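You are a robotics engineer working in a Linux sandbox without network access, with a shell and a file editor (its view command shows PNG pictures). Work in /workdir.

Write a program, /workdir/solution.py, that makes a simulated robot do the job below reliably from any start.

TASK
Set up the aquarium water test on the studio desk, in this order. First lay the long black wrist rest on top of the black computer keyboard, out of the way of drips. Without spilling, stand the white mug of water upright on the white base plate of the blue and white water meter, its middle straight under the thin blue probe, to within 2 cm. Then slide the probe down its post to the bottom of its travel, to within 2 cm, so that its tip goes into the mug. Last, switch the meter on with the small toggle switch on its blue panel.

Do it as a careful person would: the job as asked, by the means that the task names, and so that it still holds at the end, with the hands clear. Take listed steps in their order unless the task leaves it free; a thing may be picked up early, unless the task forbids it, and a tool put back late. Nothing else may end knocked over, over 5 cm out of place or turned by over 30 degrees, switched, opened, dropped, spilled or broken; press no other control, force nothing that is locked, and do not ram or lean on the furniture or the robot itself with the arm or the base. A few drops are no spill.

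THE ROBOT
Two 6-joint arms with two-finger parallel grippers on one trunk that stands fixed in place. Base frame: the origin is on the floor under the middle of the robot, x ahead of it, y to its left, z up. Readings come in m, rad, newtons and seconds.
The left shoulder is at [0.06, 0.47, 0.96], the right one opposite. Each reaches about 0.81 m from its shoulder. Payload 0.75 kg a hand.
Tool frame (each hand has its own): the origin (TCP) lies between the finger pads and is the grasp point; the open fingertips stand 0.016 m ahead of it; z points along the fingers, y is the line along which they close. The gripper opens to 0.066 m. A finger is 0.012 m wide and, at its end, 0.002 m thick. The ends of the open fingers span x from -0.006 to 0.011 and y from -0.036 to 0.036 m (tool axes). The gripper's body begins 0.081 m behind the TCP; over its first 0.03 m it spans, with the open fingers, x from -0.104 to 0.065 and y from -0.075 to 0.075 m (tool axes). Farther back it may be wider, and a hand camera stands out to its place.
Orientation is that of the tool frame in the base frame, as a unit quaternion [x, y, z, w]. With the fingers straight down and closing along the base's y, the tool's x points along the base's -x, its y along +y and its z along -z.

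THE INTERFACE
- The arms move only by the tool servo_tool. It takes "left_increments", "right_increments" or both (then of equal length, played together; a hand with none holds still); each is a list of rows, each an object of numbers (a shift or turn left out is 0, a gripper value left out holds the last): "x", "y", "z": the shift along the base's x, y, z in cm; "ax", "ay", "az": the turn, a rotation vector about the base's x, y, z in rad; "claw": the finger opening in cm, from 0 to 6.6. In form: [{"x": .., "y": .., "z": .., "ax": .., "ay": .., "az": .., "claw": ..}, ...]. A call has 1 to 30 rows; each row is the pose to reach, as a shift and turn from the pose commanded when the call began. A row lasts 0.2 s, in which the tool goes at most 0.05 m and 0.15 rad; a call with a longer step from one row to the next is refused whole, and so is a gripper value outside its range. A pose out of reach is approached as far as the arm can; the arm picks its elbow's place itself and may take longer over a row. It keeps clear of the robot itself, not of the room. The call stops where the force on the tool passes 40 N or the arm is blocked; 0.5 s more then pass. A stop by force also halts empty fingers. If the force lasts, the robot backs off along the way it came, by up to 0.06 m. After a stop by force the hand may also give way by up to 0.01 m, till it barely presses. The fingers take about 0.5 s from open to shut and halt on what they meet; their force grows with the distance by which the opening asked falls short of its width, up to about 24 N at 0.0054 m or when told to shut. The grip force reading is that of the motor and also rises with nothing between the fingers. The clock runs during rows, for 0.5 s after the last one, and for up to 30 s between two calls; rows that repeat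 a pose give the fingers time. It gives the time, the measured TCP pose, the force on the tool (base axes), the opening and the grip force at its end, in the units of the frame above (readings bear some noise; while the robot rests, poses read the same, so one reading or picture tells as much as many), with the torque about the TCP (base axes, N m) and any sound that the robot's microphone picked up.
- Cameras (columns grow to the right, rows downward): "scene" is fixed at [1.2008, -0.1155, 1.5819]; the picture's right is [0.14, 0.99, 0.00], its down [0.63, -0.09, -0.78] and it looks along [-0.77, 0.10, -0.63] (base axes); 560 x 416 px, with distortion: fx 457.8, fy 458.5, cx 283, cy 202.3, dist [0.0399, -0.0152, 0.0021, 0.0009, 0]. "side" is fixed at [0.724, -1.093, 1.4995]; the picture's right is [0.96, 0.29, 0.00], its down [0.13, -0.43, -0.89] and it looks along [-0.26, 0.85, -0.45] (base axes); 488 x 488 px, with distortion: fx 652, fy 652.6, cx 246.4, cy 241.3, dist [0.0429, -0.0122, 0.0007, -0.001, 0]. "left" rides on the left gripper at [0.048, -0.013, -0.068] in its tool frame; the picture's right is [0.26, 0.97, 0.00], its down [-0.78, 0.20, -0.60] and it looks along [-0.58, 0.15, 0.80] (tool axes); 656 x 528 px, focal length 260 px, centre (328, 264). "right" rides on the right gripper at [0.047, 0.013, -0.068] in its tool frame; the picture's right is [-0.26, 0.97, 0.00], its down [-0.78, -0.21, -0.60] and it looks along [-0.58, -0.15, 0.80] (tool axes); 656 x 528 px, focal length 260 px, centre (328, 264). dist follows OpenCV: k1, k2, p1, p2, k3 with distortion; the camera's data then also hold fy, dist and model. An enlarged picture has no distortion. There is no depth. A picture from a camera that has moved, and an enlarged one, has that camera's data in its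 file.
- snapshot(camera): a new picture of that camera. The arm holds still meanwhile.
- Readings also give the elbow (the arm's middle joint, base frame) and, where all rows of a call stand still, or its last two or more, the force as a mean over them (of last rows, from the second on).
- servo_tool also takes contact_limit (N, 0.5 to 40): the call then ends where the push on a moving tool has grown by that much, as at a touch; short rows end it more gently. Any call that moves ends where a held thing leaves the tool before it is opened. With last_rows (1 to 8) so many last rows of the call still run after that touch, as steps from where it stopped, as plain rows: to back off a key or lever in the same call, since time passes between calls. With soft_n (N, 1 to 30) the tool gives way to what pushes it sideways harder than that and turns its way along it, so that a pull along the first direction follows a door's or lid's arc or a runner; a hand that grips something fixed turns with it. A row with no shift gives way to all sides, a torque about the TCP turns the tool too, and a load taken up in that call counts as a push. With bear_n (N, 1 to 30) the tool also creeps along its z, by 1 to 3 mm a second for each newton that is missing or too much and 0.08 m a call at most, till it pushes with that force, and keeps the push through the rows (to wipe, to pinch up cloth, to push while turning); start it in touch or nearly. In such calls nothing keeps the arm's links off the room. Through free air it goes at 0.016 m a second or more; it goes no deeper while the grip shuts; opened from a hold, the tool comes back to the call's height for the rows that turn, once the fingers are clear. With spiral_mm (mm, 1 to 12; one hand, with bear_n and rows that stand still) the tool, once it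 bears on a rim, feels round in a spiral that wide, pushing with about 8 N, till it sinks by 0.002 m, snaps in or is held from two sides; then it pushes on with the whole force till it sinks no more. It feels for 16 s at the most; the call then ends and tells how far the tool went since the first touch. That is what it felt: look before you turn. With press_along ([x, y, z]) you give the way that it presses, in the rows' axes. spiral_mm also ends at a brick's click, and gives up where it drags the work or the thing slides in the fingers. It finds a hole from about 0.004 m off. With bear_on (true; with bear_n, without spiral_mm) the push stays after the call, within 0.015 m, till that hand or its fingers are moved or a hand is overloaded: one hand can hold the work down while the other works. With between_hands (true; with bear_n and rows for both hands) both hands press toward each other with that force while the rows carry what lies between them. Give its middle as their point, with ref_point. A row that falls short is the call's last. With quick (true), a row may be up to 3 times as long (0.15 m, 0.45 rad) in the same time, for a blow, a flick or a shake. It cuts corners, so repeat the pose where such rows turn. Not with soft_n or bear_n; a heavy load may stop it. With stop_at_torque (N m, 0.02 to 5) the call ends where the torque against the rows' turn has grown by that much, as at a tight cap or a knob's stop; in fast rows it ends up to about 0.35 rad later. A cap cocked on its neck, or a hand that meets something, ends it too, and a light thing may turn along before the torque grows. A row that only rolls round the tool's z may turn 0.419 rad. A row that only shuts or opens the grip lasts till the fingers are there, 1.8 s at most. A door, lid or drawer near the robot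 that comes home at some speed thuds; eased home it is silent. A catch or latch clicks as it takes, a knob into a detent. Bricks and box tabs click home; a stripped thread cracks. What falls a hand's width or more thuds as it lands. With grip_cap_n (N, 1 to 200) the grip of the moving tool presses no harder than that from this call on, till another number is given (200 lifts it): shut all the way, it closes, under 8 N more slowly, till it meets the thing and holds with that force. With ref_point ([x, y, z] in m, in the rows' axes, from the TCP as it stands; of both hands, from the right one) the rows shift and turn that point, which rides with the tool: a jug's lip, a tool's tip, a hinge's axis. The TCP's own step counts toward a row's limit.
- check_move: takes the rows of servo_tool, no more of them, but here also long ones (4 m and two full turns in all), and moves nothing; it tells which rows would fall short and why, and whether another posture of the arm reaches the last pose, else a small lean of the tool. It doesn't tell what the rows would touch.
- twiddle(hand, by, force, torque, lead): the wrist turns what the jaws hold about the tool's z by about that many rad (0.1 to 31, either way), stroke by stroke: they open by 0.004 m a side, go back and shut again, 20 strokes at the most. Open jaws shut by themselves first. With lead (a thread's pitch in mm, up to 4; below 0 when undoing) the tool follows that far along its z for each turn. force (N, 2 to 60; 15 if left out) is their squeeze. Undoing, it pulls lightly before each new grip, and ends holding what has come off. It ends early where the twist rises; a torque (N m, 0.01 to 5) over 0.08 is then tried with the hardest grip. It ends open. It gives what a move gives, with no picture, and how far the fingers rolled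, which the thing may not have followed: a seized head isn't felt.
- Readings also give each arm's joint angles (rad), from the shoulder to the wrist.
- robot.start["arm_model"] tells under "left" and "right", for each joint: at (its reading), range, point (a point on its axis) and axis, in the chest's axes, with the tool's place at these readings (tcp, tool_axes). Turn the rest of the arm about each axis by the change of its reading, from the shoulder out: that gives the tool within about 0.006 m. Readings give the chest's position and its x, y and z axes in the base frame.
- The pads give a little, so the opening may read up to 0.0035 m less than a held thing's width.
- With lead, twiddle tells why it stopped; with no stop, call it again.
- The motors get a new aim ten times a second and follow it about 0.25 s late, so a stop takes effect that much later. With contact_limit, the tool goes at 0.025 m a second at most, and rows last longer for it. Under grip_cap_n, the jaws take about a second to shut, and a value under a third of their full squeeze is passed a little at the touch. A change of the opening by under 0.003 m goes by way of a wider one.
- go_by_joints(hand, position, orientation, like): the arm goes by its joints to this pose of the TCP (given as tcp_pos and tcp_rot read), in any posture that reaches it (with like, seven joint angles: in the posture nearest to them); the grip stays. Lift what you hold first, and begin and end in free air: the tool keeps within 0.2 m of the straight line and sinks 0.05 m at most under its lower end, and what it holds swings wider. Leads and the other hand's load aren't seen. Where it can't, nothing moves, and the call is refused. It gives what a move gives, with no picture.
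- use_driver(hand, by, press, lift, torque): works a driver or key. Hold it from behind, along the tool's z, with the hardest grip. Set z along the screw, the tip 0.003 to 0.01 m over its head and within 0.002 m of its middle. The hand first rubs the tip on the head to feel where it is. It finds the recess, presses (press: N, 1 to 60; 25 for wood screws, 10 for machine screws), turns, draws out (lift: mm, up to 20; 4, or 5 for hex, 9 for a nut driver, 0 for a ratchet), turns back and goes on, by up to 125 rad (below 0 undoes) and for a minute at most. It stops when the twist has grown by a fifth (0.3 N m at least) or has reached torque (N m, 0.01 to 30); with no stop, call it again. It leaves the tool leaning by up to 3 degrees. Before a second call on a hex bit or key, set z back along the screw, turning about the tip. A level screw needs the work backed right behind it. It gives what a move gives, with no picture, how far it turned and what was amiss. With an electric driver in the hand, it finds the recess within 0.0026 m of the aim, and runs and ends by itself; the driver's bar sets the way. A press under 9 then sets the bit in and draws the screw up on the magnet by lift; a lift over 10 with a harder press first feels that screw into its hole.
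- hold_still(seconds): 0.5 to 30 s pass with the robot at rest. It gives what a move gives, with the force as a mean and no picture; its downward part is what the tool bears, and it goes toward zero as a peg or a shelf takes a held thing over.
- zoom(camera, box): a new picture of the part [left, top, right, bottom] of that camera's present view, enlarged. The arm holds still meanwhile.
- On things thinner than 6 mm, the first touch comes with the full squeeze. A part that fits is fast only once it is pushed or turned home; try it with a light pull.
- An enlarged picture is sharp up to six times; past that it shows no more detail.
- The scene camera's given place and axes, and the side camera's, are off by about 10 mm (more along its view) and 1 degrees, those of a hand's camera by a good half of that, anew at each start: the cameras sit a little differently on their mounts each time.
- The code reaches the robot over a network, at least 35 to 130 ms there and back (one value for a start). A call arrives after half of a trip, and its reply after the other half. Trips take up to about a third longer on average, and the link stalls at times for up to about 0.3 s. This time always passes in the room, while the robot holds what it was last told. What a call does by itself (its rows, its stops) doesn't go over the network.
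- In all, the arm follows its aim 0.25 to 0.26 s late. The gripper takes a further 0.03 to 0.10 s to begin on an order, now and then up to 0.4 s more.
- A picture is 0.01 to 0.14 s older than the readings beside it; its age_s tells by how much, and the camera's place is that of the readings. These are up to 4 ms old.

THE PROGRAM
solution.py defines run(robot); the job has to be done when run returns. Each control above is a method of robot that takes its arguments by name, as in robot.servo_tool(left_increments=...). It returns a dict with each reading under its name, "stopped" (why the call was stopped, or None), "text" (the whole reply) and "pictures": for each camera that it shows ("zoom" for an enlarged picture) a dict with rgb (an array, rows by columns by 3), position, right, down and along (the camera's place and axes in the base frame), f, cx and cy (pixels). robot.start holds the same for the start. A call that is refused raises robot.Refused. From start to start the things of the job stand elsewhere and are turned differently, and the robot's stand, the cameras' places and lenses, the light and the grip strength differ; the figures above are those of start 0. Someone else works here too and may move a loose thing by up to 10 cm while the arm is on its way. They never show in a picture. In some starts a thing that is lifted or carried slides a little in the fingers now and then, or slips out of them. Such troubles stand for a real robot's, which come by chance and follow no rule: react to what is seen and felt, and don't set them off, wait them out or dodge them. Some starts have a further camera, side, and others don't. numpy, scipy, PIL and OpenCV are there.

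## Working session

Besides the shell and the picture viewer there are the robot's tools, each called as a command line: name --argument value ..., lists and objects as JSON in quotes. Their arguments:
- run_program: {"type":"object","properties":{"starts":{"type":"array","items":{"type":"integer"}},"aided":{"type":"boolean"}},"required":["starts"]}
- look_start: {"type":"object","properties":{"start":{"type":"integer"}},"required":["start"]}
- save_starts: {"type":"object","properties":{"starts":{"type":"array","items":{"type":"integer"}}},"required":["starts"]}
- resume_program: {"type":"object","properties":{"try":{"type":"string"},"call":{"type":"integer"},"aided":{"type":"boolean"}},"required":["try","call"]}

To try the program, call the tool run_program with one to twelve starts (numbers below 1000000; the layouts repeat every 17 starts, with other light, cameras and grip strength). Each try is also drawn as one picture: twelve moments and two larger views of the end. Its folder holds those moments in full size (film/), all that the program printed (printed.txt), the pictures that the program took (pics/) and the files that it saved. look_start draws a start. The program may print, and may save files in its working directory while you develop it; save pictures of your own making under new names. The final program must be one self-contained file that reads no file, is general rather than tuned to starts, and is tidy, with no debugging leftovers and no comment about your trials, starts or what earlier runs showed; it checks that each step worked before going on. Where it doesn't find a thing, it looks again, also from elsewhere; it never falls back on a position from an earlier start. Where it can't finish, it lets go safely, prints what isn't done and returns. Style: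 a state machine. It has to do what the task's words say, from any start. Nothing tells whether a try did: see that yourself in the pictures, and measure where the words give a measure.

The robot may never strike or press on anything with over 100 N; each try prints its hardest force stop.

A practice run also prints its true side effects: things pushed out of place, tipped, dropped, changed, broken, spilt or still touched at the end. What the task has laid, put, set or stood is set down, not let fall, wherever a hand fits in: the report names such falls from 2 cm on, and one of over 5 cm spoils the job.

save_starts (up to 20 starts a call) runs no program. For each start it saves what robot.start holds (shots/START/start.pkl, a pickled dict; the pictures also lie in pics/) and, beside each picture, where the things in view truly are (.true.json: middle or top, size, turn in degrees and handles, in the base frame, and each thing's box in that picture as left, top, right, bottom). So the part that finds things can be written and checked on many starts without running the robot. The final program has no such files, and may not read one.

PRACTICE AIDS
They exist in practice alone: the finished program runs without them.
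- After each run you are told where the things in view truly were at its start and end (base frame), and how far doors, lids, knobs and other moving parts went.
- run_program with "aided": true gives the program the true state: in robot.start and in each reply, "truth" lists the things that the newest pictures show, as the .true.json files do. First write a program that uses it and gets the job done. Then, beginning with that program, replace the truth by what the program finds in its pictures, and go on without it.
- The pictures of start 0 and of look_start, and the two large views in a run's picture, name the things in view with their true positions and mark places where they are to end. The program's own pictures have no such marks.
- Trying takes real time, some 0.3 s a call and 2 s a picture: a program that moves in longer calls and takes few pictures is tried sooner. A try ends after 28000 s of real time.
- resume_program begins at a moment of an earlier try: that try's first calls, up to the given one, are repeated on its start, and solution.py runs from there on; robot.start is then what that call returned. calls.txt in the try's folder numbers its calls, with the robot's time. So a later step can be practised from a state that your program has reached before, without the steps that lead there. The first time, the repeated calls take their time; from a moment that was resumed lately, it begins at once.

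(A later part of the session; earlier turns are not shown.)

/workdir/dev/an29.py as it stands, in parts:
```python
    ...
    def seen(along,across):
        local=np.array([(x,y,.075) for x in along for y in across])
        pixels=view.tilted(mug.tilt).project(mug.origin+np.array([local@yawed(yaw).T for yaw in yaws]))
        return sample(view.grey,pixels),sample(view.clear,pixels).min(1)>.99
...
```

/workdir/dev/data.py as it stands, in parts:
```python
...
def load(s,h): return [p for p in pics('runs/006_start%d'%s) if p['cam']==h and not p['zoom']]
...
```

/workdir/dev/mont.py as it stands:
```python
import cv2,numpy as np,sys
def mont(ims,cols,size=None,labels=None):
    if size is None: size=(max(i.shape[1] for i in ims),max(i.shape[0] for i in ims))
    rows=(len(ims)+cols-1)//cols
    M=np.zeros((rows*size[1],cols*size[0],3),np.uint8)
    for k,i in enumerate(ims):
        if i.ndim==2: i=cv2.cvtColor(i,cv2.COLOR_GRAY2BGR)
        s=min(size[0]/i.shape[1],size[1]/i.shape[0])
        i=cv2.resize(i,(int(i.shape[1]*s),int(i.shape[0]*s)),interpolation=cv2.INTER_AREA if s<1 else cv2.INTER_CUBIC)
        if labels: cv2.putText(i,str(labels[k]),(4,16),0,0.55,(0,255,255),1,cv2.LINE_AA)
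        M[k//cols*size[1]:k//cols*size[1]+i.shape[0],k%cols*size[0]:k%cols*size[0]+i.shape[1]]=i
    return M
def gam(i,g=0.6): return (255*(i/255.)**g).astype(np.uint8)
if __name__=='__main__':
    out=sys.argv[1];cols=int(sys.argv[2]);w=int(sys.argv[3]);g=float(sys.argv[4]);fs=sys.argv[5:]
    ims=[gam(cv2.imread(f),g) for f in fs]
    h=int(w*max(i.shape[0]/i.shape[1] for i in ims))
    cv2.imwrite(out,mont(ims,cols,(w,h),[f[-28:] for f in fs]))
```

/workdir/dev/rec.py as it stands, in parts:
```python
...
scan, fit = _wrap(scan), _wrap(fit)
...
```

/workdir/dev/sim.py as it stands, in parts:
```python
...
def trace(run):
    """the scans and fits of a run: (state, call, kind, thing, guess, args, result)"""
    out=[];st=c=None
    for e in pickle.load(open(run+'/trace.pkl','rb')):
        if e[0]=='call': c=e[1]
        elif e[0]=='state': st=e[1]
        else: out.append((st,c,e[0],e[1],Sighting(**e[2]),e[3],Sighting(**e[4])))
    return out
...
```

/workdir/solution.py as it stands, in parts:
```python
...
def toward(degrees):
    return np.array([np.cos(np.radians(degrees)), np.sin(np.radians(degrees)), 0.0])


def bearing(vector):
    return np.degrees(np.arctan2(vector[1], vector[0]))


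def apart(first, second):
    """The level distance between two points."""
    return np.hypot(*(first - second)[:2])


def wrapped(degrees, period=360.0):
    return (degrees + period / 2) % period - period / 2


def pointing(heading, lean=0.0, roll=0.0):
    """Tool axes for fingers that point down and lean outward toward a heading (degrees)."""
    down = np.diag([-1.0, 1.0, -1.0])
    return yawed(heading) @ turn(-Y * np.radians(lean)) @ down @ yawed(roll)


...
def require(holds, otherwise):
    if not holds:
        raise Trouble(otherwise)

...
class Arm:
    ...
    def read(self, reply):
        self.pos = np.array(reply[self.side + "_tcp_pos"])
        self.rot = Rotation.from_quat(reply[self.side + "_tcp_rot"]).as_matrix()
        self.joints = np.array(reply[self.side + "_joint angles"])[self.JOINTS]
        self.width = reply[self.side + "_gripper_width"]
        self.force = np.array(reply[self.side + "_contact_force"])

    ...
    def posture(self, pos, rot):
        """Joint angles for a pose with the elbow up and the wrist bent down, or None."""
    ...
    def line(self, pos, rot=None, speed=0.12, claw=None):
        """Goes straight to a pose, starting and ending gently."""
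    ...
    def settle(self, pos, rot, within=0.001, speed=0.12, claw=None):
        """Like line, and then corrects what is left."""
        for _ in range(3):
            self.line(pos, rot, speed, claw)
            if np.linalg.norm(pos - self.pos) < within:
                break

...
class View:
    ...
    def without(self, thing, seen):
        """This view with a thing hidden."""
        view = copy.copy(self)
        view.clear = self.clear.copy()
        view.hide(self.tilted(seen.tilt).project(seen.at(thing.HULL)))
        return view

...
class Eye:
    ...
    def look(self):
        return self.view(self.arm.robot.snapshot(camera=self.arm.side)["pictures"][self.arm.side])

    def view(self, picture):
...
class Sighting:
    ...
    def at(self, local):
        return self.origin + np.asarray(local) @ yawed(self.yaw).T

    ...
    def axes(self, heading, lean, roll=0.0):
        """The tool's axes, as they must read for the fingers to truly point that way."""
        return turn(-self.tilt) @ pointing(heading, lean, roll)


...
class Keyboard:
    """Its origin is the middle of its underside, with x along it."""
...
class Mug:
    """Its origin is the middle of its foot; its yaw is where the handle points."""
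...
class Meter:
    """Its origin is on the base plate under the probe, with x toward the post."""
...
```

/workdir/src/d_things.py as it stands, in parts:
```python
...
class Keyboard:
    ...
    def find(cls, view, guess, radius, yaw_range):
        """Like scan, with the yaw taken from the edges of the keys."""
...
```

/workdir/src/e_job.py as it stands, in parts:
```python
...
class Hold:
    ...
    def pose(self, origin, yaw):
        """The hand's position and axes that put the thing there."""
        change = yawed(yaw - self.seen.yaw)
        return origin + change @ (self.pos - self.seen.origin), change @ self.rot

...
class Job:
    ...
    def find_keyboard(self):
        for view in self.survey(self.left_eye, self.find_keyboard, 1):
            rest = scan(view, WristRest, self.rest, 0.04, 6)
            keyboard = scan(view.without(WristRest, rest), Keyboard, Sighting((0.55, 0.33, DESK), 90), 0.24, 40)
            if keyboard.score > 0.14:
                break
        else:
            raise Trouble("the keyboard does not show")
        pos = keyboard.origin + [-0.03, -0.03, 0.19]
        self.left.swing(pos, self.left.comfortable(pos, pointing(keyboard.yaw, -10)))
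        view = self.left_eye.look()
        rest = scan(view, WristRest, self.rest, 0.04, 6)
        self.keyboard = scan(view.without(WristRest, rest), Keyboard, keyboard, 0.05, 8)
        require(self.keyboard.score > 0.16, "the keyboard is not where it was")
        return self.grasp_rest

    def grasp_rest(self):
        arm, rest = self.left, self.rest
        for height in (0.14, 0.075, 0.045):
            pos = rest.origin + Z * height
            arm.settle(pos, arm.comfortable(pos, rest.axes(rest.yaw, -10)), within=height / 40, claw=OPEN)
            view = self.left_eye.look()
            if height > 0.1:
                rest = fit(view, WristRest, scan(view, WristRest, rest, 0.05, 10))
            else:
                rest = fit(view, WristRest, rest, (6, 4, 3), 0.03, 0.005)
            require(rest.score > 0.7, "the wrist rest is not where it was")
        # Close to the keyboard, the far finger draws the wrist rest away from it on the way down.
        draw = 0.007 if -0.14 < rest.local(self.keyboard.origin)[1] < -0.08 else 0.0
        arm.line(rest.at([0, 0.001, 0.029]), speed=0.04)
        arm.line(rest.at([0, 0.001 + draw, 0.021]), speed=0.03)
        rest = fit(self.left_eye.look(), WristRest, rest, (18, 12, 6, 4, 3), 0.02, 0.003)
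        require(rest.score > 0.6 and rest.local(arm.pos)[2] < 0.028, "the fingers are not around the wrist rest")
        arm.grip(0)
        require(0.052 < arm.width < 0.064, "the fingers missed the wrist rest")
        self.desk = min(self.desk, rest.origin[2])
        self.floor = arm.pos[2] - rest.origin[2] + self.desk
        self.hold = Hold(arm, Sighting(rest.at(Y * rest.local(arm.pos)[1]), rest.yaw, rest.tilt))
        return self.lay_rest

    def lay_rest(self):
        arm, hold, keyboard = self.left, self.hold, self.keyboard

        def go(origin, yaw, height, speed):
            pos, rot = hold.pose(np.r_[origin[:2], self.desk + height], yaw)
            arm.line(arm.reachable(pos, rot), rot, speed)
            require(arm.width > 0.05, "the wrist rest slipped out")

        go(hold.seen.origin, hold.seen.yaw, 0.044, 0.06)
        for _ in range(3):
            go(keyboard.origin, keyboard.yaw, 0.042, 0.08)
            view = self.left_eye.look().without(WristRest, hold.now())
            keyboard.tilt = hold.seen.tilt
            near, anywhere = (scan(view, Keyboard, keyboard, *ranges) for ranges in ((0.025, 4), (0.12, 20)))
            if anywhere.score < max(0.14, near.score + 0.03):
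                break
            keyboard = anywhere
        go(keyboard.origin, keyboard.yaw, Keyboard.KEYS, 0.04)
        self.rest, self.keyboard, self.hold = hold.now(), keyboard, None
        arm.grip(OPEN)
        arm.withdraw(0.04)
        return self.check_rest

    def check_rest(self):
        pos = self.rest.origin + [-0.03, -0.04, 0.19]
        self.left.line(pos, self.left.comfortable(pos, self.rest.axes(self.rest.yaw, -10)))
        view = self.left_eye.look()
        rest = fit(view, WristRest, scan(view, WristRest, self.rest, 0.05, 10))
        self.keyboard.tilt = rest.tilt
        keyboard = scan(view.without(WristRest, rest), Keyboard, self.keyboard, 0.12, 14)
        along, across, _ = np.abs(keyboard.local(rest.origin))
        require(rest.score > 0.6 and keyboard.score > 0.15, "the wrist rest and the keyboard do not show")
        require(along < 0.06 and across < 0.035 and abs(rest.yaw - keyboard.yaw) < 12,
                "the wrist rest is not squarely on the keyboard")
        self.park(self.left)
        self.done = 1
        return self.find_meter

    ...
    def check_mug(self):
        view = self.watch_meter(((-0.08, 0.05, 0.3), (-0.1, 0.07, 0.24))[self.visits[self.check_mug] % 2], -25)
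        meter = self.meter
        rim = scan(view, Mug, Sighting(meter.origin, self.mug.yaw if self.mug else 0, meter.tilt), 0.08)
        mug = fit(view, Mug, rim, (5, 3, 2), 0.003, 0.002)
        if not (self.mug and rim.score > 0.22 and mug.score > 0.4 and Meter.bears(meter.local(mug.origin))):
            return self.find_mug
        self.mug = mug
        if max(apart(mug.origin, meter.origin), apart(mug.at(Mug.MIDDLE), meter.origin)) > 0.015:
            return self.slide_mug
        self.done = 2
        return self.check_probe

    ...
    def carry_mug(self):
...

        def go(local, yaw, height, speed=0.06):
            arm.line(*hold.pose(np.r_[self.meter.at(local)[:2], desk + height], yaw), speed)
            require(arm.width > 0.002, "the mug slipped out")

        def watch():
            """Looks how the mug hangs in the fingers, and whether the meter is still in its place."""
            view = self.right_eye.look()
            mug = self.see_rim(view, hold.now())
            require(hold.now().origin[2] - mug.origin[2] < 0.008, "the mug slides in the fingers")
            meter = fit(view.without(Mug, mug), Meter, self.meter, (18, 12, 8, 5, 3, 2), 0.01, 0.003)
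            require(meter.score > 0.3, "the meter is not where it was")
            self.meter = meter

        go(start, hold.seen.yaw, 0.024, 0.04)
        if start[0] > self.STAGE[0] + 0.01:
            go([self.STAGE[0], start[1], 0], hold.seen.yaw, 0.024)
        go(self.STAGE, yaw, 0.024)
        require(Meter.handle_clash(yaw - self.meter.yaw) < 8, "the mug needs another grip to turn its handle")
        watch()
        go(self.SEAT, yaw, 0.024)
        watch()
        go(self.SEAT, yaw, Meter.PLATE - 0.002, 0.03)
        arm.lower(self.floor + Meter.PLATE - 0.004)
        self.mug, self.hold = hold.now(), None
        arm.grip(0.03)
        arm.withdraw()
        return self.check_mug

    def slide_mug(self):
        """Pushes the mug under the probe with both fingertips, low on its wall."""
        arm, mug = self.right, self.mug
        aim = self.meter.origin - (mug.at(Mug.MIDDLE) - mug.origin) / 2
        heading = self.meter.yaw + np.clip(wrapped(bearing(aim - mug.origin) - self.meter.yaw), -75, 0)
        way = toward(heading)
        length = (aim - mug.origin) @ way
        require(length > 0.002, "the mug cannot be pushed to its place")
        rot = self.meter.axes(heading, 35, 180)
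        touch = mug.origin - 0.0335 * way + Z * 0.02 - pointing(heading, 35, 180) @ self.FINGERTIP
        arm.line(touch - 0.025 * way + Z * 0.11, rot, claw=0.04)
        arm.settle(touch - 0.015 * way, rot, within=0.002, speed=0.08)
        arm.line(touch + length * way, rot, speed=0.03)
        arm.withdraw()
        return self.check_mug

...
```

```bash
cd /workdir && cat dev/an34.py dev/sim.py dev/sh2.py; ls runs; python dev/tr.py runs/010*
```

```text
from sim import *
for run in ['runs/009_start8']+['runs/010_start%d'%s for s in(6,3,16,11)]:
    V={v.call:v for v in views(run,'left')};tr=trace(run);R=[r for st,c,k,th,g,a,r in tr if st=='grasp_rest' and k=='fit'][2]
    o=run[5:]+' e%.0f'%wrapped(R.yaw-V[2].truth['wrist rest']['yaw'],180)
    for st,c in dict.fromkeys((st,c) for st,c,k,th,g,a,r in tr if th=='Keyboard'):
        v=V[c];t=v.truth['wrist rest'];rest=scan(v,WristRest,Sighting(true_origin('WristRest',v.truth),t['yaw']%180,R.tilt),.03,6)
        K=true_origin('Keyboard',v.truth);ky=v.truth['computer keyboard']['yaw']%180
        k=Keyboard.find(v.without(WristRest,rest),Sighting(K,ky,R.tilt),.05,8);o+=' | %s %.2f %s %.1f'%(st[:5],k.score,(1e3*(k.origin-K)[:2]).round(),k.yaw-ky)
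    print(o)
import sys; sys.path.insert(0,'dev')
import glob,pickle,time
from mont import *
exec(''.join(open(f).read() for f in sorted(glob.glob('src/*.py'))))
np.set_printoptions(precision=4,suppress=True,linewidth=200)
STARTS=[0,2,3,5,6,7,8,9,12,13,14,16]
class FakeRobot: pass
def views(run,h):
    """all views of a hand in a logged run: (view, truth, rgb, arm pose)"""
    L=pickle.load(open(run+'/log.pkl','rb'));r=FakeRobot();r.start=L[0][2];arm=Arm(r,h);eye=Eye(arm);out=[];T={}
    for i,(n,k,rep) in enumerate(L):
        if h+'_tcp_pos' in rep: arm.read(rep)
        for t in rep.get('truth',[]): T[t['name']]=t
        if h in rep.get('pictures',{}):
            if i==0: eye.fields=[]
            v=eye.view(rep['pictures'][h]);v.rgb=rep['pictures'][h]['rgb'];v.truth=dict(T);v.rot=arm.rot;v.width=arm.width;v.mount=eye.mount;v.given=eye.given;v.call=i;out.append(v)
    return out
def cached(s,h,run='006'):
    return views('runs/%s_start%d'%(run,s),h)
def shown(v,g=.6):
    im=gam(v.rgb[...,::-1],g).copy();im[v.clear<.5]=im[v.clear<.5]*.6+np.array([60,0,0]);return im
def draw(im,v,seen,thing,col=(0,255,0),k=1):
    lens=v.tilted(seen.tilt);P=np.concatenate([e[0] for e in thing.outline(seen.local(lens.place))])
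    for u in lens.project(seen.at(P)):
        if np.abs(u).max()<2000: cv2.circle(im,tuple(((u+.5)*k-.5).round().astype(int)),1,col,-1)
def trace(run):
    """the scans and fits of a run: (state, call, kind, thing, guess, args, result)"""
    out=[];st=c=None
    for e in pickle.load(open(run+'/trace.pkl','rb')):
        if e[0]=='call': c=e[1]
        elif e[0]=='state': st=e[1]
        else: out.append((st,c,e[0],e[1],Sighting(**e[2]),e[3],Sighting(**e[4])))
    return out
def true_origin(thing,T):
    t=T[{'WristRest':'wrist rest','Keyboard':'computer keyboard','Mug':'mug','Meter':'water meter sample stand'}[thing]]
    if thing=='Meter': return np.array(t['top'])
    c=np.array(t['centre'])
    if thing=='Mug': return c-.019*toward(t['yaw'])-Z*.0475
    return c-[0,0,.008 if thing=='WristRest' else .011]
import sys; sys.path.insert(0,'dev')
import pickle
from mont import *
run,h=sys.argv[1],sys.argv[2]
L=pickle.load(open(run+'/log.pkl','rb'))
cols=int(sys.argv[3]);w=int(sys.argv[4]);idx=[int(i) for i in sys.argv[5].split(',')]
crop=[int(i) for i in sys.argv[6].split(',')] if len(sys.argv)>6 else [0,0,656,528]
ims=[gam(L[i][2]['pictures'][h]['rgb'][crop[1]:crop[3],crop[0]:crop[2],::-1],.7) for i in idx]
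cv2.imwrite('dev/m1.png',mont(ims,cols,(w,int(w*(crop[3]-crop[1])/(crop[2]-crop[0]))),idx))
002_start0
003_start4
004_start4
005_start1
006_start0
006_start12
006_start13
006_start14
006_start16
006_start2
006_start3
006_start5
006_start6
006_start7
006_start8
006_start9
007_start8
008_start8
009_start8
010_start11
010_start16
010_start3
010_start6
== runs/010_start11 t= 149.5
find_rest: #2 sWr 0.45
find_keyboard: #4 sWr 0.44 sKe 0.27(-12,13,0) #6 sWr 0.27 sKe 0.24(-6,-1,0)
grasp_rest: #8 sWr 0.27 fWr 1.00/84(-1,-2,1) #11 fWr 1.00/80(0,0,0) #13 fWr 1.00/78(0,2,-1) #16 fWr 1.00/63(-1,3,-1)
lay_rest: #20 sKe 0.10(-28,-9,0) sKe 0.12(-44,0,0)
check_rest: #25 sWr 0.24 fWr 0.99/97(-2,1,0) sKe 0.20(2,-11,0)
find_meter: #29 sMe 0.32 fMe 0.95/182(-1,3,7)
check_mug: #31 sMe 0.36 fMe 0.94/174(-4,8,4) fMe 0.94/174(-4,8,4) sMu 0.13 fMu 0.20/24(146,-167,19)
find_mug: #34 sMu 0.57 fMu 0.94/113(-7,8,7)
grasp_mug: #36 sMu 0.65 fMu 0.85/94(-8,10,6) #38 fMu 0.79/38(-6,9,5) #40 fMu 0.89/39(-6,9,3) #44 fMu 0.96/27(-7,10,2)
carry_mug: #47 fMu 0.82/23(-6,10,1) fMe 1.00/29(-5,8,4) #49 fMu 0.79/22(-4,8,3) fMe 0.91/29(-4,7,2)
check_mug: #55 sMe 0.35 fMe 0.90/168(-2,5,7) fMe 0.90/168(-1,5,7) sMu 0.56 fMu 0.87/104(-2,5,7)
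slide_mug:
check_mug: #62 sMe 0.34 fMe 0.91/165(-5,8,4) fMe 0.90/163(-5,8,4) sMu 0.51 fMu 0.91/109(-4,8,5)
check_probe: #64 sMe 0.36 fMe 0.90/169(0,3,6) fMe 0.90/168(0,2,6)
lower_probe: #66 sMe 0.31 fMe 0.82/145(-3,5,7) fMe 0.82/144(-3,5,6)
check_probe: #75 sMe 0.36 fMe 0.84/158(1,0,7) fMe 0.84/158(1,0,7)
check_switch: #77 sMe 0.35 fMe 0.81/134(0,7,6) fMe 0.82/135(0,7,6)
flip_switch: #79 sMe 0.29 fMe 0.83/101(-2,8,5) fMe 0.46/59(-11,8,5) #81 sMe 0.21 fMe 0.81/71(-3,9,4) fMe 0.30/31(-38,9,4)
check_switch: #88 sMe 0.34 fMe 0.81/136(-1,7,6) fMe 0.83/138(0,7,7)
finish:
== runs/010_start16 t= 152.6
find_rest: #2 sWr 0.40
find_keyboard: #4 sWr 0.24 sKe 0.27(-9,12,0) #6 sWr 0.35 sKe 0.23(-3,3,0)
grasp_rest: #9 sWr 0.25 fWr 0.99/87(-1,-2,-2) #11 fWr 1.00/84(1,1,-2) #13 fWr 0.99/79(1,4,-2) #16 fWr 0.92/69(2,6,-3)
lay_rest: #20 sKe 0.14(2,25,0) sKe 0.14(-6,95,0)
check_rest: #25 sWr 0.23 fWr 0.96/97(2,-3,1) sKe 0.18(6,-4,0)
find_meter: #29 sMe 0.30 fMe 0.94/181(1,6,6)
check_mug: #31 sMe 0.36 fMe 0.92/168(1,9,4) fMe 0.92/168(1,9,4) sMu 0.12 fMu 0.21/22(155,-304,17)
find_mug: #34 sMu 0.54 fMu 0.89/107(-4,5,10)
grasp_mug: #36 sMu 0.63 fMu 0.89/99(0,8,8) #38 fMu 0.89/41(0,6,5) #40 fMu 0.88/38(-1,5,2) #45 fMu 0.96/27(-1,5,2)
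carry_mug: #48 fMu 0.89/25(0,5,3) fMe 1.00/28(3,10,4) #50 fMu 0.75/21(0,3,3) fMe 0.96/23(1,5,2)
check_mug: #56 sMe 0.35 fMe 0.91/169(2,5,6) fMe 0.91/169(2,5,6) sMu 0.56 fMu 0.83/100(0,4,6)
slide_mug:
check_mug: #64 sMe 0.36 fMe 0.87/152(1,9,4) fMe 0.87/153(1,9,4) sMu 0.52 fMu 0.94/113(0,9,5)
check_probe: #66 sMe 0.36 fMe 0.89/165(-3,5,5) fMe 0.89/165(-3,4,5)
lower_probe: #68 sMe 0.32 fMe 0.87/148(-1,3,6) fMe 0.87/148(-1,3,6)
check_probe: #78 sMe 0.35 fMe 0.82/152(-2,5,5) fMe 0.82/153(-2,5,5)
check_switch: #80 sMe 0.35 fMe 0.84/137(-4,8,5) fMe 0.84/137(-4,8,5)
flip_switch: #82 sMe 0.21 fMe 0.83/95(-4,9,4) fMe 0.32/38(-25,8,3) #84 sMe 0.17 fMe 0.69/53(-6,10,3) fMe 0.33/30(-26,8,3)
check_switch: #91 sMe 0.33 fMe 0.81/133(-4,8,5) fMe 0.81/133(-3,8,5)
finish:
== runs/010_start3 t= 152.3
find_rest: #2 sWr 0.38
find_keyboard: #4 sWr 0.34 sKe 0.27(-22,-16,0) #6 sWr 0.21 sKe 0.23(-11,-26,0)
grasp_rest: #9 sWr 0.20 fWr 0.98/82(-3,0,0) #13 fWr 0.97/76(2,1,1) #17 fWr 1.00/79(2,3,1) #20 fWr 0.99/78(1,13,0)
lay_rest: #24 sKe 0.16(-12,-4,0) sKe 0.17(-18,73,0)
check_rest: #29 sWr 0.23 fWr 0.87/79(-1,3,3) sKe 0.21(-5,-2,0)
find_meter: #33 sMe 0.36 fMe 0.96/180(1,-6,-1)
check_mug: #35 sMe 0.33 fMe 0.91/146(0,-7,-1) fMe 0.91/146(0,-7,-1) sMu 0.14 fMu 0.22/20(141,-288,11)
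find_mug: #38 sMu 0.62 fMu 0.98/104(4,-9,2)
grasp_mug: #40 sMu 0.62 fMu 0.88/98(5,-7,2) #42 fMu 0.83/38(3,-6,2) #44 fMu 0.86/37(3,-7,-1) #47 fMu 0.96/27(4,-6,0)
carry_mug: #50 fMu 0.82/23(0,-7,-1) fMe 1.00/22(0,-7,-1) #52 fMu 0.79/22(-1,-8,-2) fMe 1.00/20(-1,-5,-1)
check_mug: #59 sMe 0.36 fMe 0.90/171(2,-6,0) fMe 0.90/171(2,-6,0) sMu 0.57 fMu 0.85/102(2,-6,0)
slide_mug:
check_mug: #66 sMe 0.31 fMe 0.88/140(1,-7,-1) fMe 0.88/140(1,-6,-1) sMu 0.52 fMu 0.88/106(0,-6,0)
check_probe: #68 sMe 0.36 fMe 0.92/176(2,-3,-1) fMe 0.92/177(2,-3,-1)
lower_probe: #70 sMe 0.31 fMe 0.85/148(-1,-6,-1) fMe 0.85/148(-1,-6,-1)
check_probe: #78 sMe 0.35 fMe 0.85/163(2,-4,-2) fMe 0.86/165(3,-3,-1)
check_switch: #80 sMe 0.34 fMe 0.84/127(3,-4,0) fMe 0.84/127(3,-4,0)
flip_switch: #82 sMe 0.24 fMe 0.81/78(3,-5,0) fMe 0.34/36(-17,-5,-1) #84 sMe 0.07 fMe 0.72/44(2,-6,0) fMe 0.40/29(-15,-6,0)
check_switch: #89 sMe 0.32 fMe 0.84/135(3,-4,0) fMe 0.84/135(3,-4,0)
finish:
== runs/010_start6 t= 194.3
find_rest: #2 sWr 0.35
find_keyboard: #4 sWr 0.15 sKe 0.30(-5,24,0) #6 sWr 0.11 sKe 0.27(-6,9,0)
grasp_rest: #9 sWr 0.17 fWr 0.96/80(-5,12,-5) #13 fWr 0.99/81(-1,7,-3) #15 fWr 0.97/78(-1,4,-3) #18 fWr 0.96/73(-1,4,-3)
lay_rest: #22 sKe 0.17(0,-12,0) sKe 0.19(6,55,0)
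check_rest: #27 sWr 0.26 fWr 0.86/94(-1,25,2) sKe 0.21(-1,-14,0)
find_meter: #31 sMe 0.35 fMe 0.91/170(-3,-2,1)
check_mug: #33 sMe 0.30 fMe 0.91/143(-7,0,-3) fMe 0.91/143(-7,0,-3) sMu 0.14 fMu 0.25/22(119,-177,10)
find_mug: #36 sMu 0.61 fMu 0.97/116(-7,3,1)
grasp_mug: #38 sMu 0.60 fMu 0.86/99(-6,1,1) #40 fMu 0.91/42(-4,1,2) #42 fMu 0.77/20(-3,0,0) #46 fMu 0.83/15(-3,0,1)
carry_mug: #49 fMu 0.88/15(-8,3,2) fMe 1.00/15(-7,-3,-3) #51 fMu 0.88/15(-6,2,3) fMe 1.00/18(-5,0,-3)
check_mug: #57 sMe 0.35 fMe 0.83/156(-6,1,-1) fMe 0.83/156(-6,1,-1) sMu 0.53 fMu 0.91/109(-4,2,2)
slide_mug:
check_mug: #65 sMe 0.28 fMe 0.82/129(-7,0,-2) fMe 0.83/131(-7,0,-2) sMu 0.51 fMu 0.87/104(-6,0,-1)
slide_mug:
recover:
find_meter: #70 sMe 0.35 fMe 0.94/180(4,0,4)
check_mug: #72 sMe 0.35 fMe 0.94/177(-5,1,0) fMe 0.95/179(-5,1,0) sMu 0.46 fMu 0.92/110(-4,0,0)
slide_mug:
recover:
find_meter: #76 sMe 0.17 fMe 0.37/33(-13,34,11) #78 sMe 0.33 fMe 0.90/159(-7,-2,-2)
check_mug: #80 sMe 0.28 fMe 0.83/125(-7,1,-3) fMe 0.83/125(-8,1,-3) sMu 0.50 fMu 0.85/102(-6,0,-1)
slide_mug:
check_mug: #88 sMe 0.35 fMe 0.92/174(-5,1,-1) fMe 0.93/175(-5,1,-1) sMu 0.49 fMu 0.90/108(-4,1,0)
check_probe: #90 sMe 0.35 fMe 0.91/174(5,1,4) fMe 0.91/174(5,1,4)
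lower_probe: #92 sMe 0.32 fMe 0.77/137(-2,3,2) fMe 0.78/138(-2,3,2)
check_probe: #102 sMe 0.34 fMe 0.85/163(2,3,3) fMe 0.85/164(2,3,4)
check_switch: #104 sMe 0.34 fMe 0.84/123(3,1,4) fMe 0.83/122(3,1,3)
flip_switch: #106 sMe 0.24 fMe 0.76/65(2,0,3) fMe 0.31/33(-33,1,3) #108 sMe 0.01 fMe 0.76/41(2,-1,2) fMe 0.38/22(-15,0,3)
check_switch: #115 sMe 0.32 fMe 0.83/128(3,2,3) fMe 0.82/127(3,2,3)
finish:
```

```bash
cd /workdir && python - <<'EOF'
import re
p='src/e_job.py';s=open(p).read()
def rep(a,b):
    global s
    assert s.count(a)==1,(s.count(a),a);s=s.replace(a,b)
rep('''        view = self.left_eye.look()
        rest = scan(view, WristRest, self.rest, 0.04, 6)
        self.keyboard = scan(view.without(WristRest, rest), Keyboard, keyboard, 0.05, 8)
''','''        view = self.left_eye.look()
        self.overview = view.without(WristRest, scan(view, WristRest, self.rest, 0.04, 6))
        self.keyboard = scan(self.overview, Keyboard, keyboard, 0.05, 8)
''')
rep('''        # Close to the keyboard, the far finger''','''        self.keyboard.tilt = rest.tilt
        self.keyboard = Keyboard.find(self.overview, self.keyboard, 0.05, 8)
        # Close to the keyboard, the far finger''')
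rep('''            keyboard.tilt = hold.seen.tilt
            near, anywhere = (scan(view, Keyboard, keyboard, *ranges) for ranges in ((0.025, 4), (0.12, 20)))
            if anywhere.score < max(0.14, near.score + 0.03):
''','''            near, anywhere = (scan(view, Keyboard, keyboard, *ranges) for ranges in ((0.025, 4), (0.12, 20)))
            if anywhere.score < max(0.14, near.score + 0.03):
''')
rep("keyboard = scan(view.without(WristRest, rest), Keyboard, self.keyboard, 0.12, 14)","keyboard = Keyboard.find(view.without(WristRest, rest), self.keyboard, 0.12, 14)")
rep('''        def go(local, yaw, height, speed=0.06):
            arm.line(*hold.pose(np.r_[self.meter.at(local)[:2], desk + height], yaw), speed)
''','''        def go(local, yaw, height, speed=0.06):
            arm.settle(*hold.pose(np.r_[self.meter.at(local)[:2], desk + height], yaw), 0.005, speed)
''')
rep('''        go(start, hold.seen.yaw, 0.024, 0.04)
        if start[0] > self.STAGE[0] + 0.01:
            go([self.STAGE[0], start[1], 0], hold.seen.yaw, 0.024)
        go(self.STAGE, yaw, 0.024)
''','''        go(start, hold.seen.yaw, 0.022, 0.04)
        if start[0] > self.STAGE[0] + 0.01:
            go([self.STAGE[0], start[1], 0], hold.seen.yaw, 0.022)
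        go(self.STAGE, yaw, 0.028)
''')
rep('''        go(self.SEAT, yaw, 0.024)
        watch()
        go(self.SEAT, yaw, Meter.PLATE - 0.002, 0.03)
''','''        go(self.SEAT, yaw, 0.028)
        watch()
        arm.line(arm.pos - Z * 0.012, speed=0.03)
''')
rep('''        if max(apart(mug.origin, meter.origin), apart(mug.at(Mug.MIDDLE), meter.origin)) > 0.015:
''','''        miss = max(apart(mug.origin, meter.origin), apart(mug.at(Mug.MIDDLE), meter.origin))
        if miss > (0.014 if self.visits[self.slide_mug] < 2 else 0.018):
''')
rep('''        heading = self.meter.yaw + np.clip(wrapped(bearing(aim - mug.origin) - self.meter.yaw), -75, 0)
        way = toward(heading)
        length = (aim - mug.origin) @ way
        require(length > 0.002, "the mug cannot be pushed to its place")
        rot = self.meter.axes(heading, 35, 180)
        touch = mug.origin - 0.0335 * way + Z * 0.02 - pointing(heading, 35, 180) @ self.FINGERTIP
        arm.line(touch - 0.025 * way + Z * 0.11, rot, claw=0.04)
        arm.settle(touch - 0.015 * way, rot, within=0.002, speed=0.08)
        arm.line(touch + length * way, rot, speed=0.03)
''','''        for heading in sorted(self.meter.yaw + np.arange(-60, -14, 3), key=lambda way: toward(way) @ (mug.origin - aim)):
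            way, rot = toward(heading), self.meter.axes(heading, 35, 180)
            touch = mug.origin - 0.0335 * way + Z * 0.02 - pointing(heading, 35, 180) @ self.FINGERTIP
            above, length = touch - 0.025 * way + Z * 0.11, (aim - mug.origin) @ way
            if all(arm.posture(pos, rot) is not None for pos in (above, touch - 0.015 * way, touch + length * way)):
                break
        require(length > 0.002, "the mug cannot be pushed to its place")
        arm.line(above, rot, claw=0.04)
        arm.settle(touch - 0.015 * way, rot, within=0.002, speed=0.08)
        arm.settle(touch + length * way, rot, within=0.003, speed=0.03)
''')
open(p,'w').write(s)
EOF
cat > dev/ts.py <<'EOF'
"""short trace: state sequence, lowest scores, printed troubles"""
import sys,pickle,numpy as np
AB={'find_rest':'fr','find_keyboard':'fk','grasp_rest':'gr','lay_rest':'lr','check_rest':'cr','find_meter':'fM','check_mug':'cm','find_mug':'fm','grasp_mug':'gm','carry_mug':'ym','slide_mug':'sm','check_probe':'cp','lower_probe':'lp','check_switch':'cs','flip_switch':'fs','recover':'REC','finish':'end'}
for run in sys.argv[1:]:
    L=pickle.load(open(run+'/log.pkl','rb'));E=pickle.load(open(run+'/trace.pkl','rb'))
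    print(run[5:],'t=%.0f'%[r['t'] for n,k,r in L if 't' in r][-1],' '.join(AB.get(e[1],e[1]) for e in E if e[0]=='state'))
EOF
cat src/*.py dev/rec.py > solution.py && python -c "import solution"
```

```text
(no output)
```

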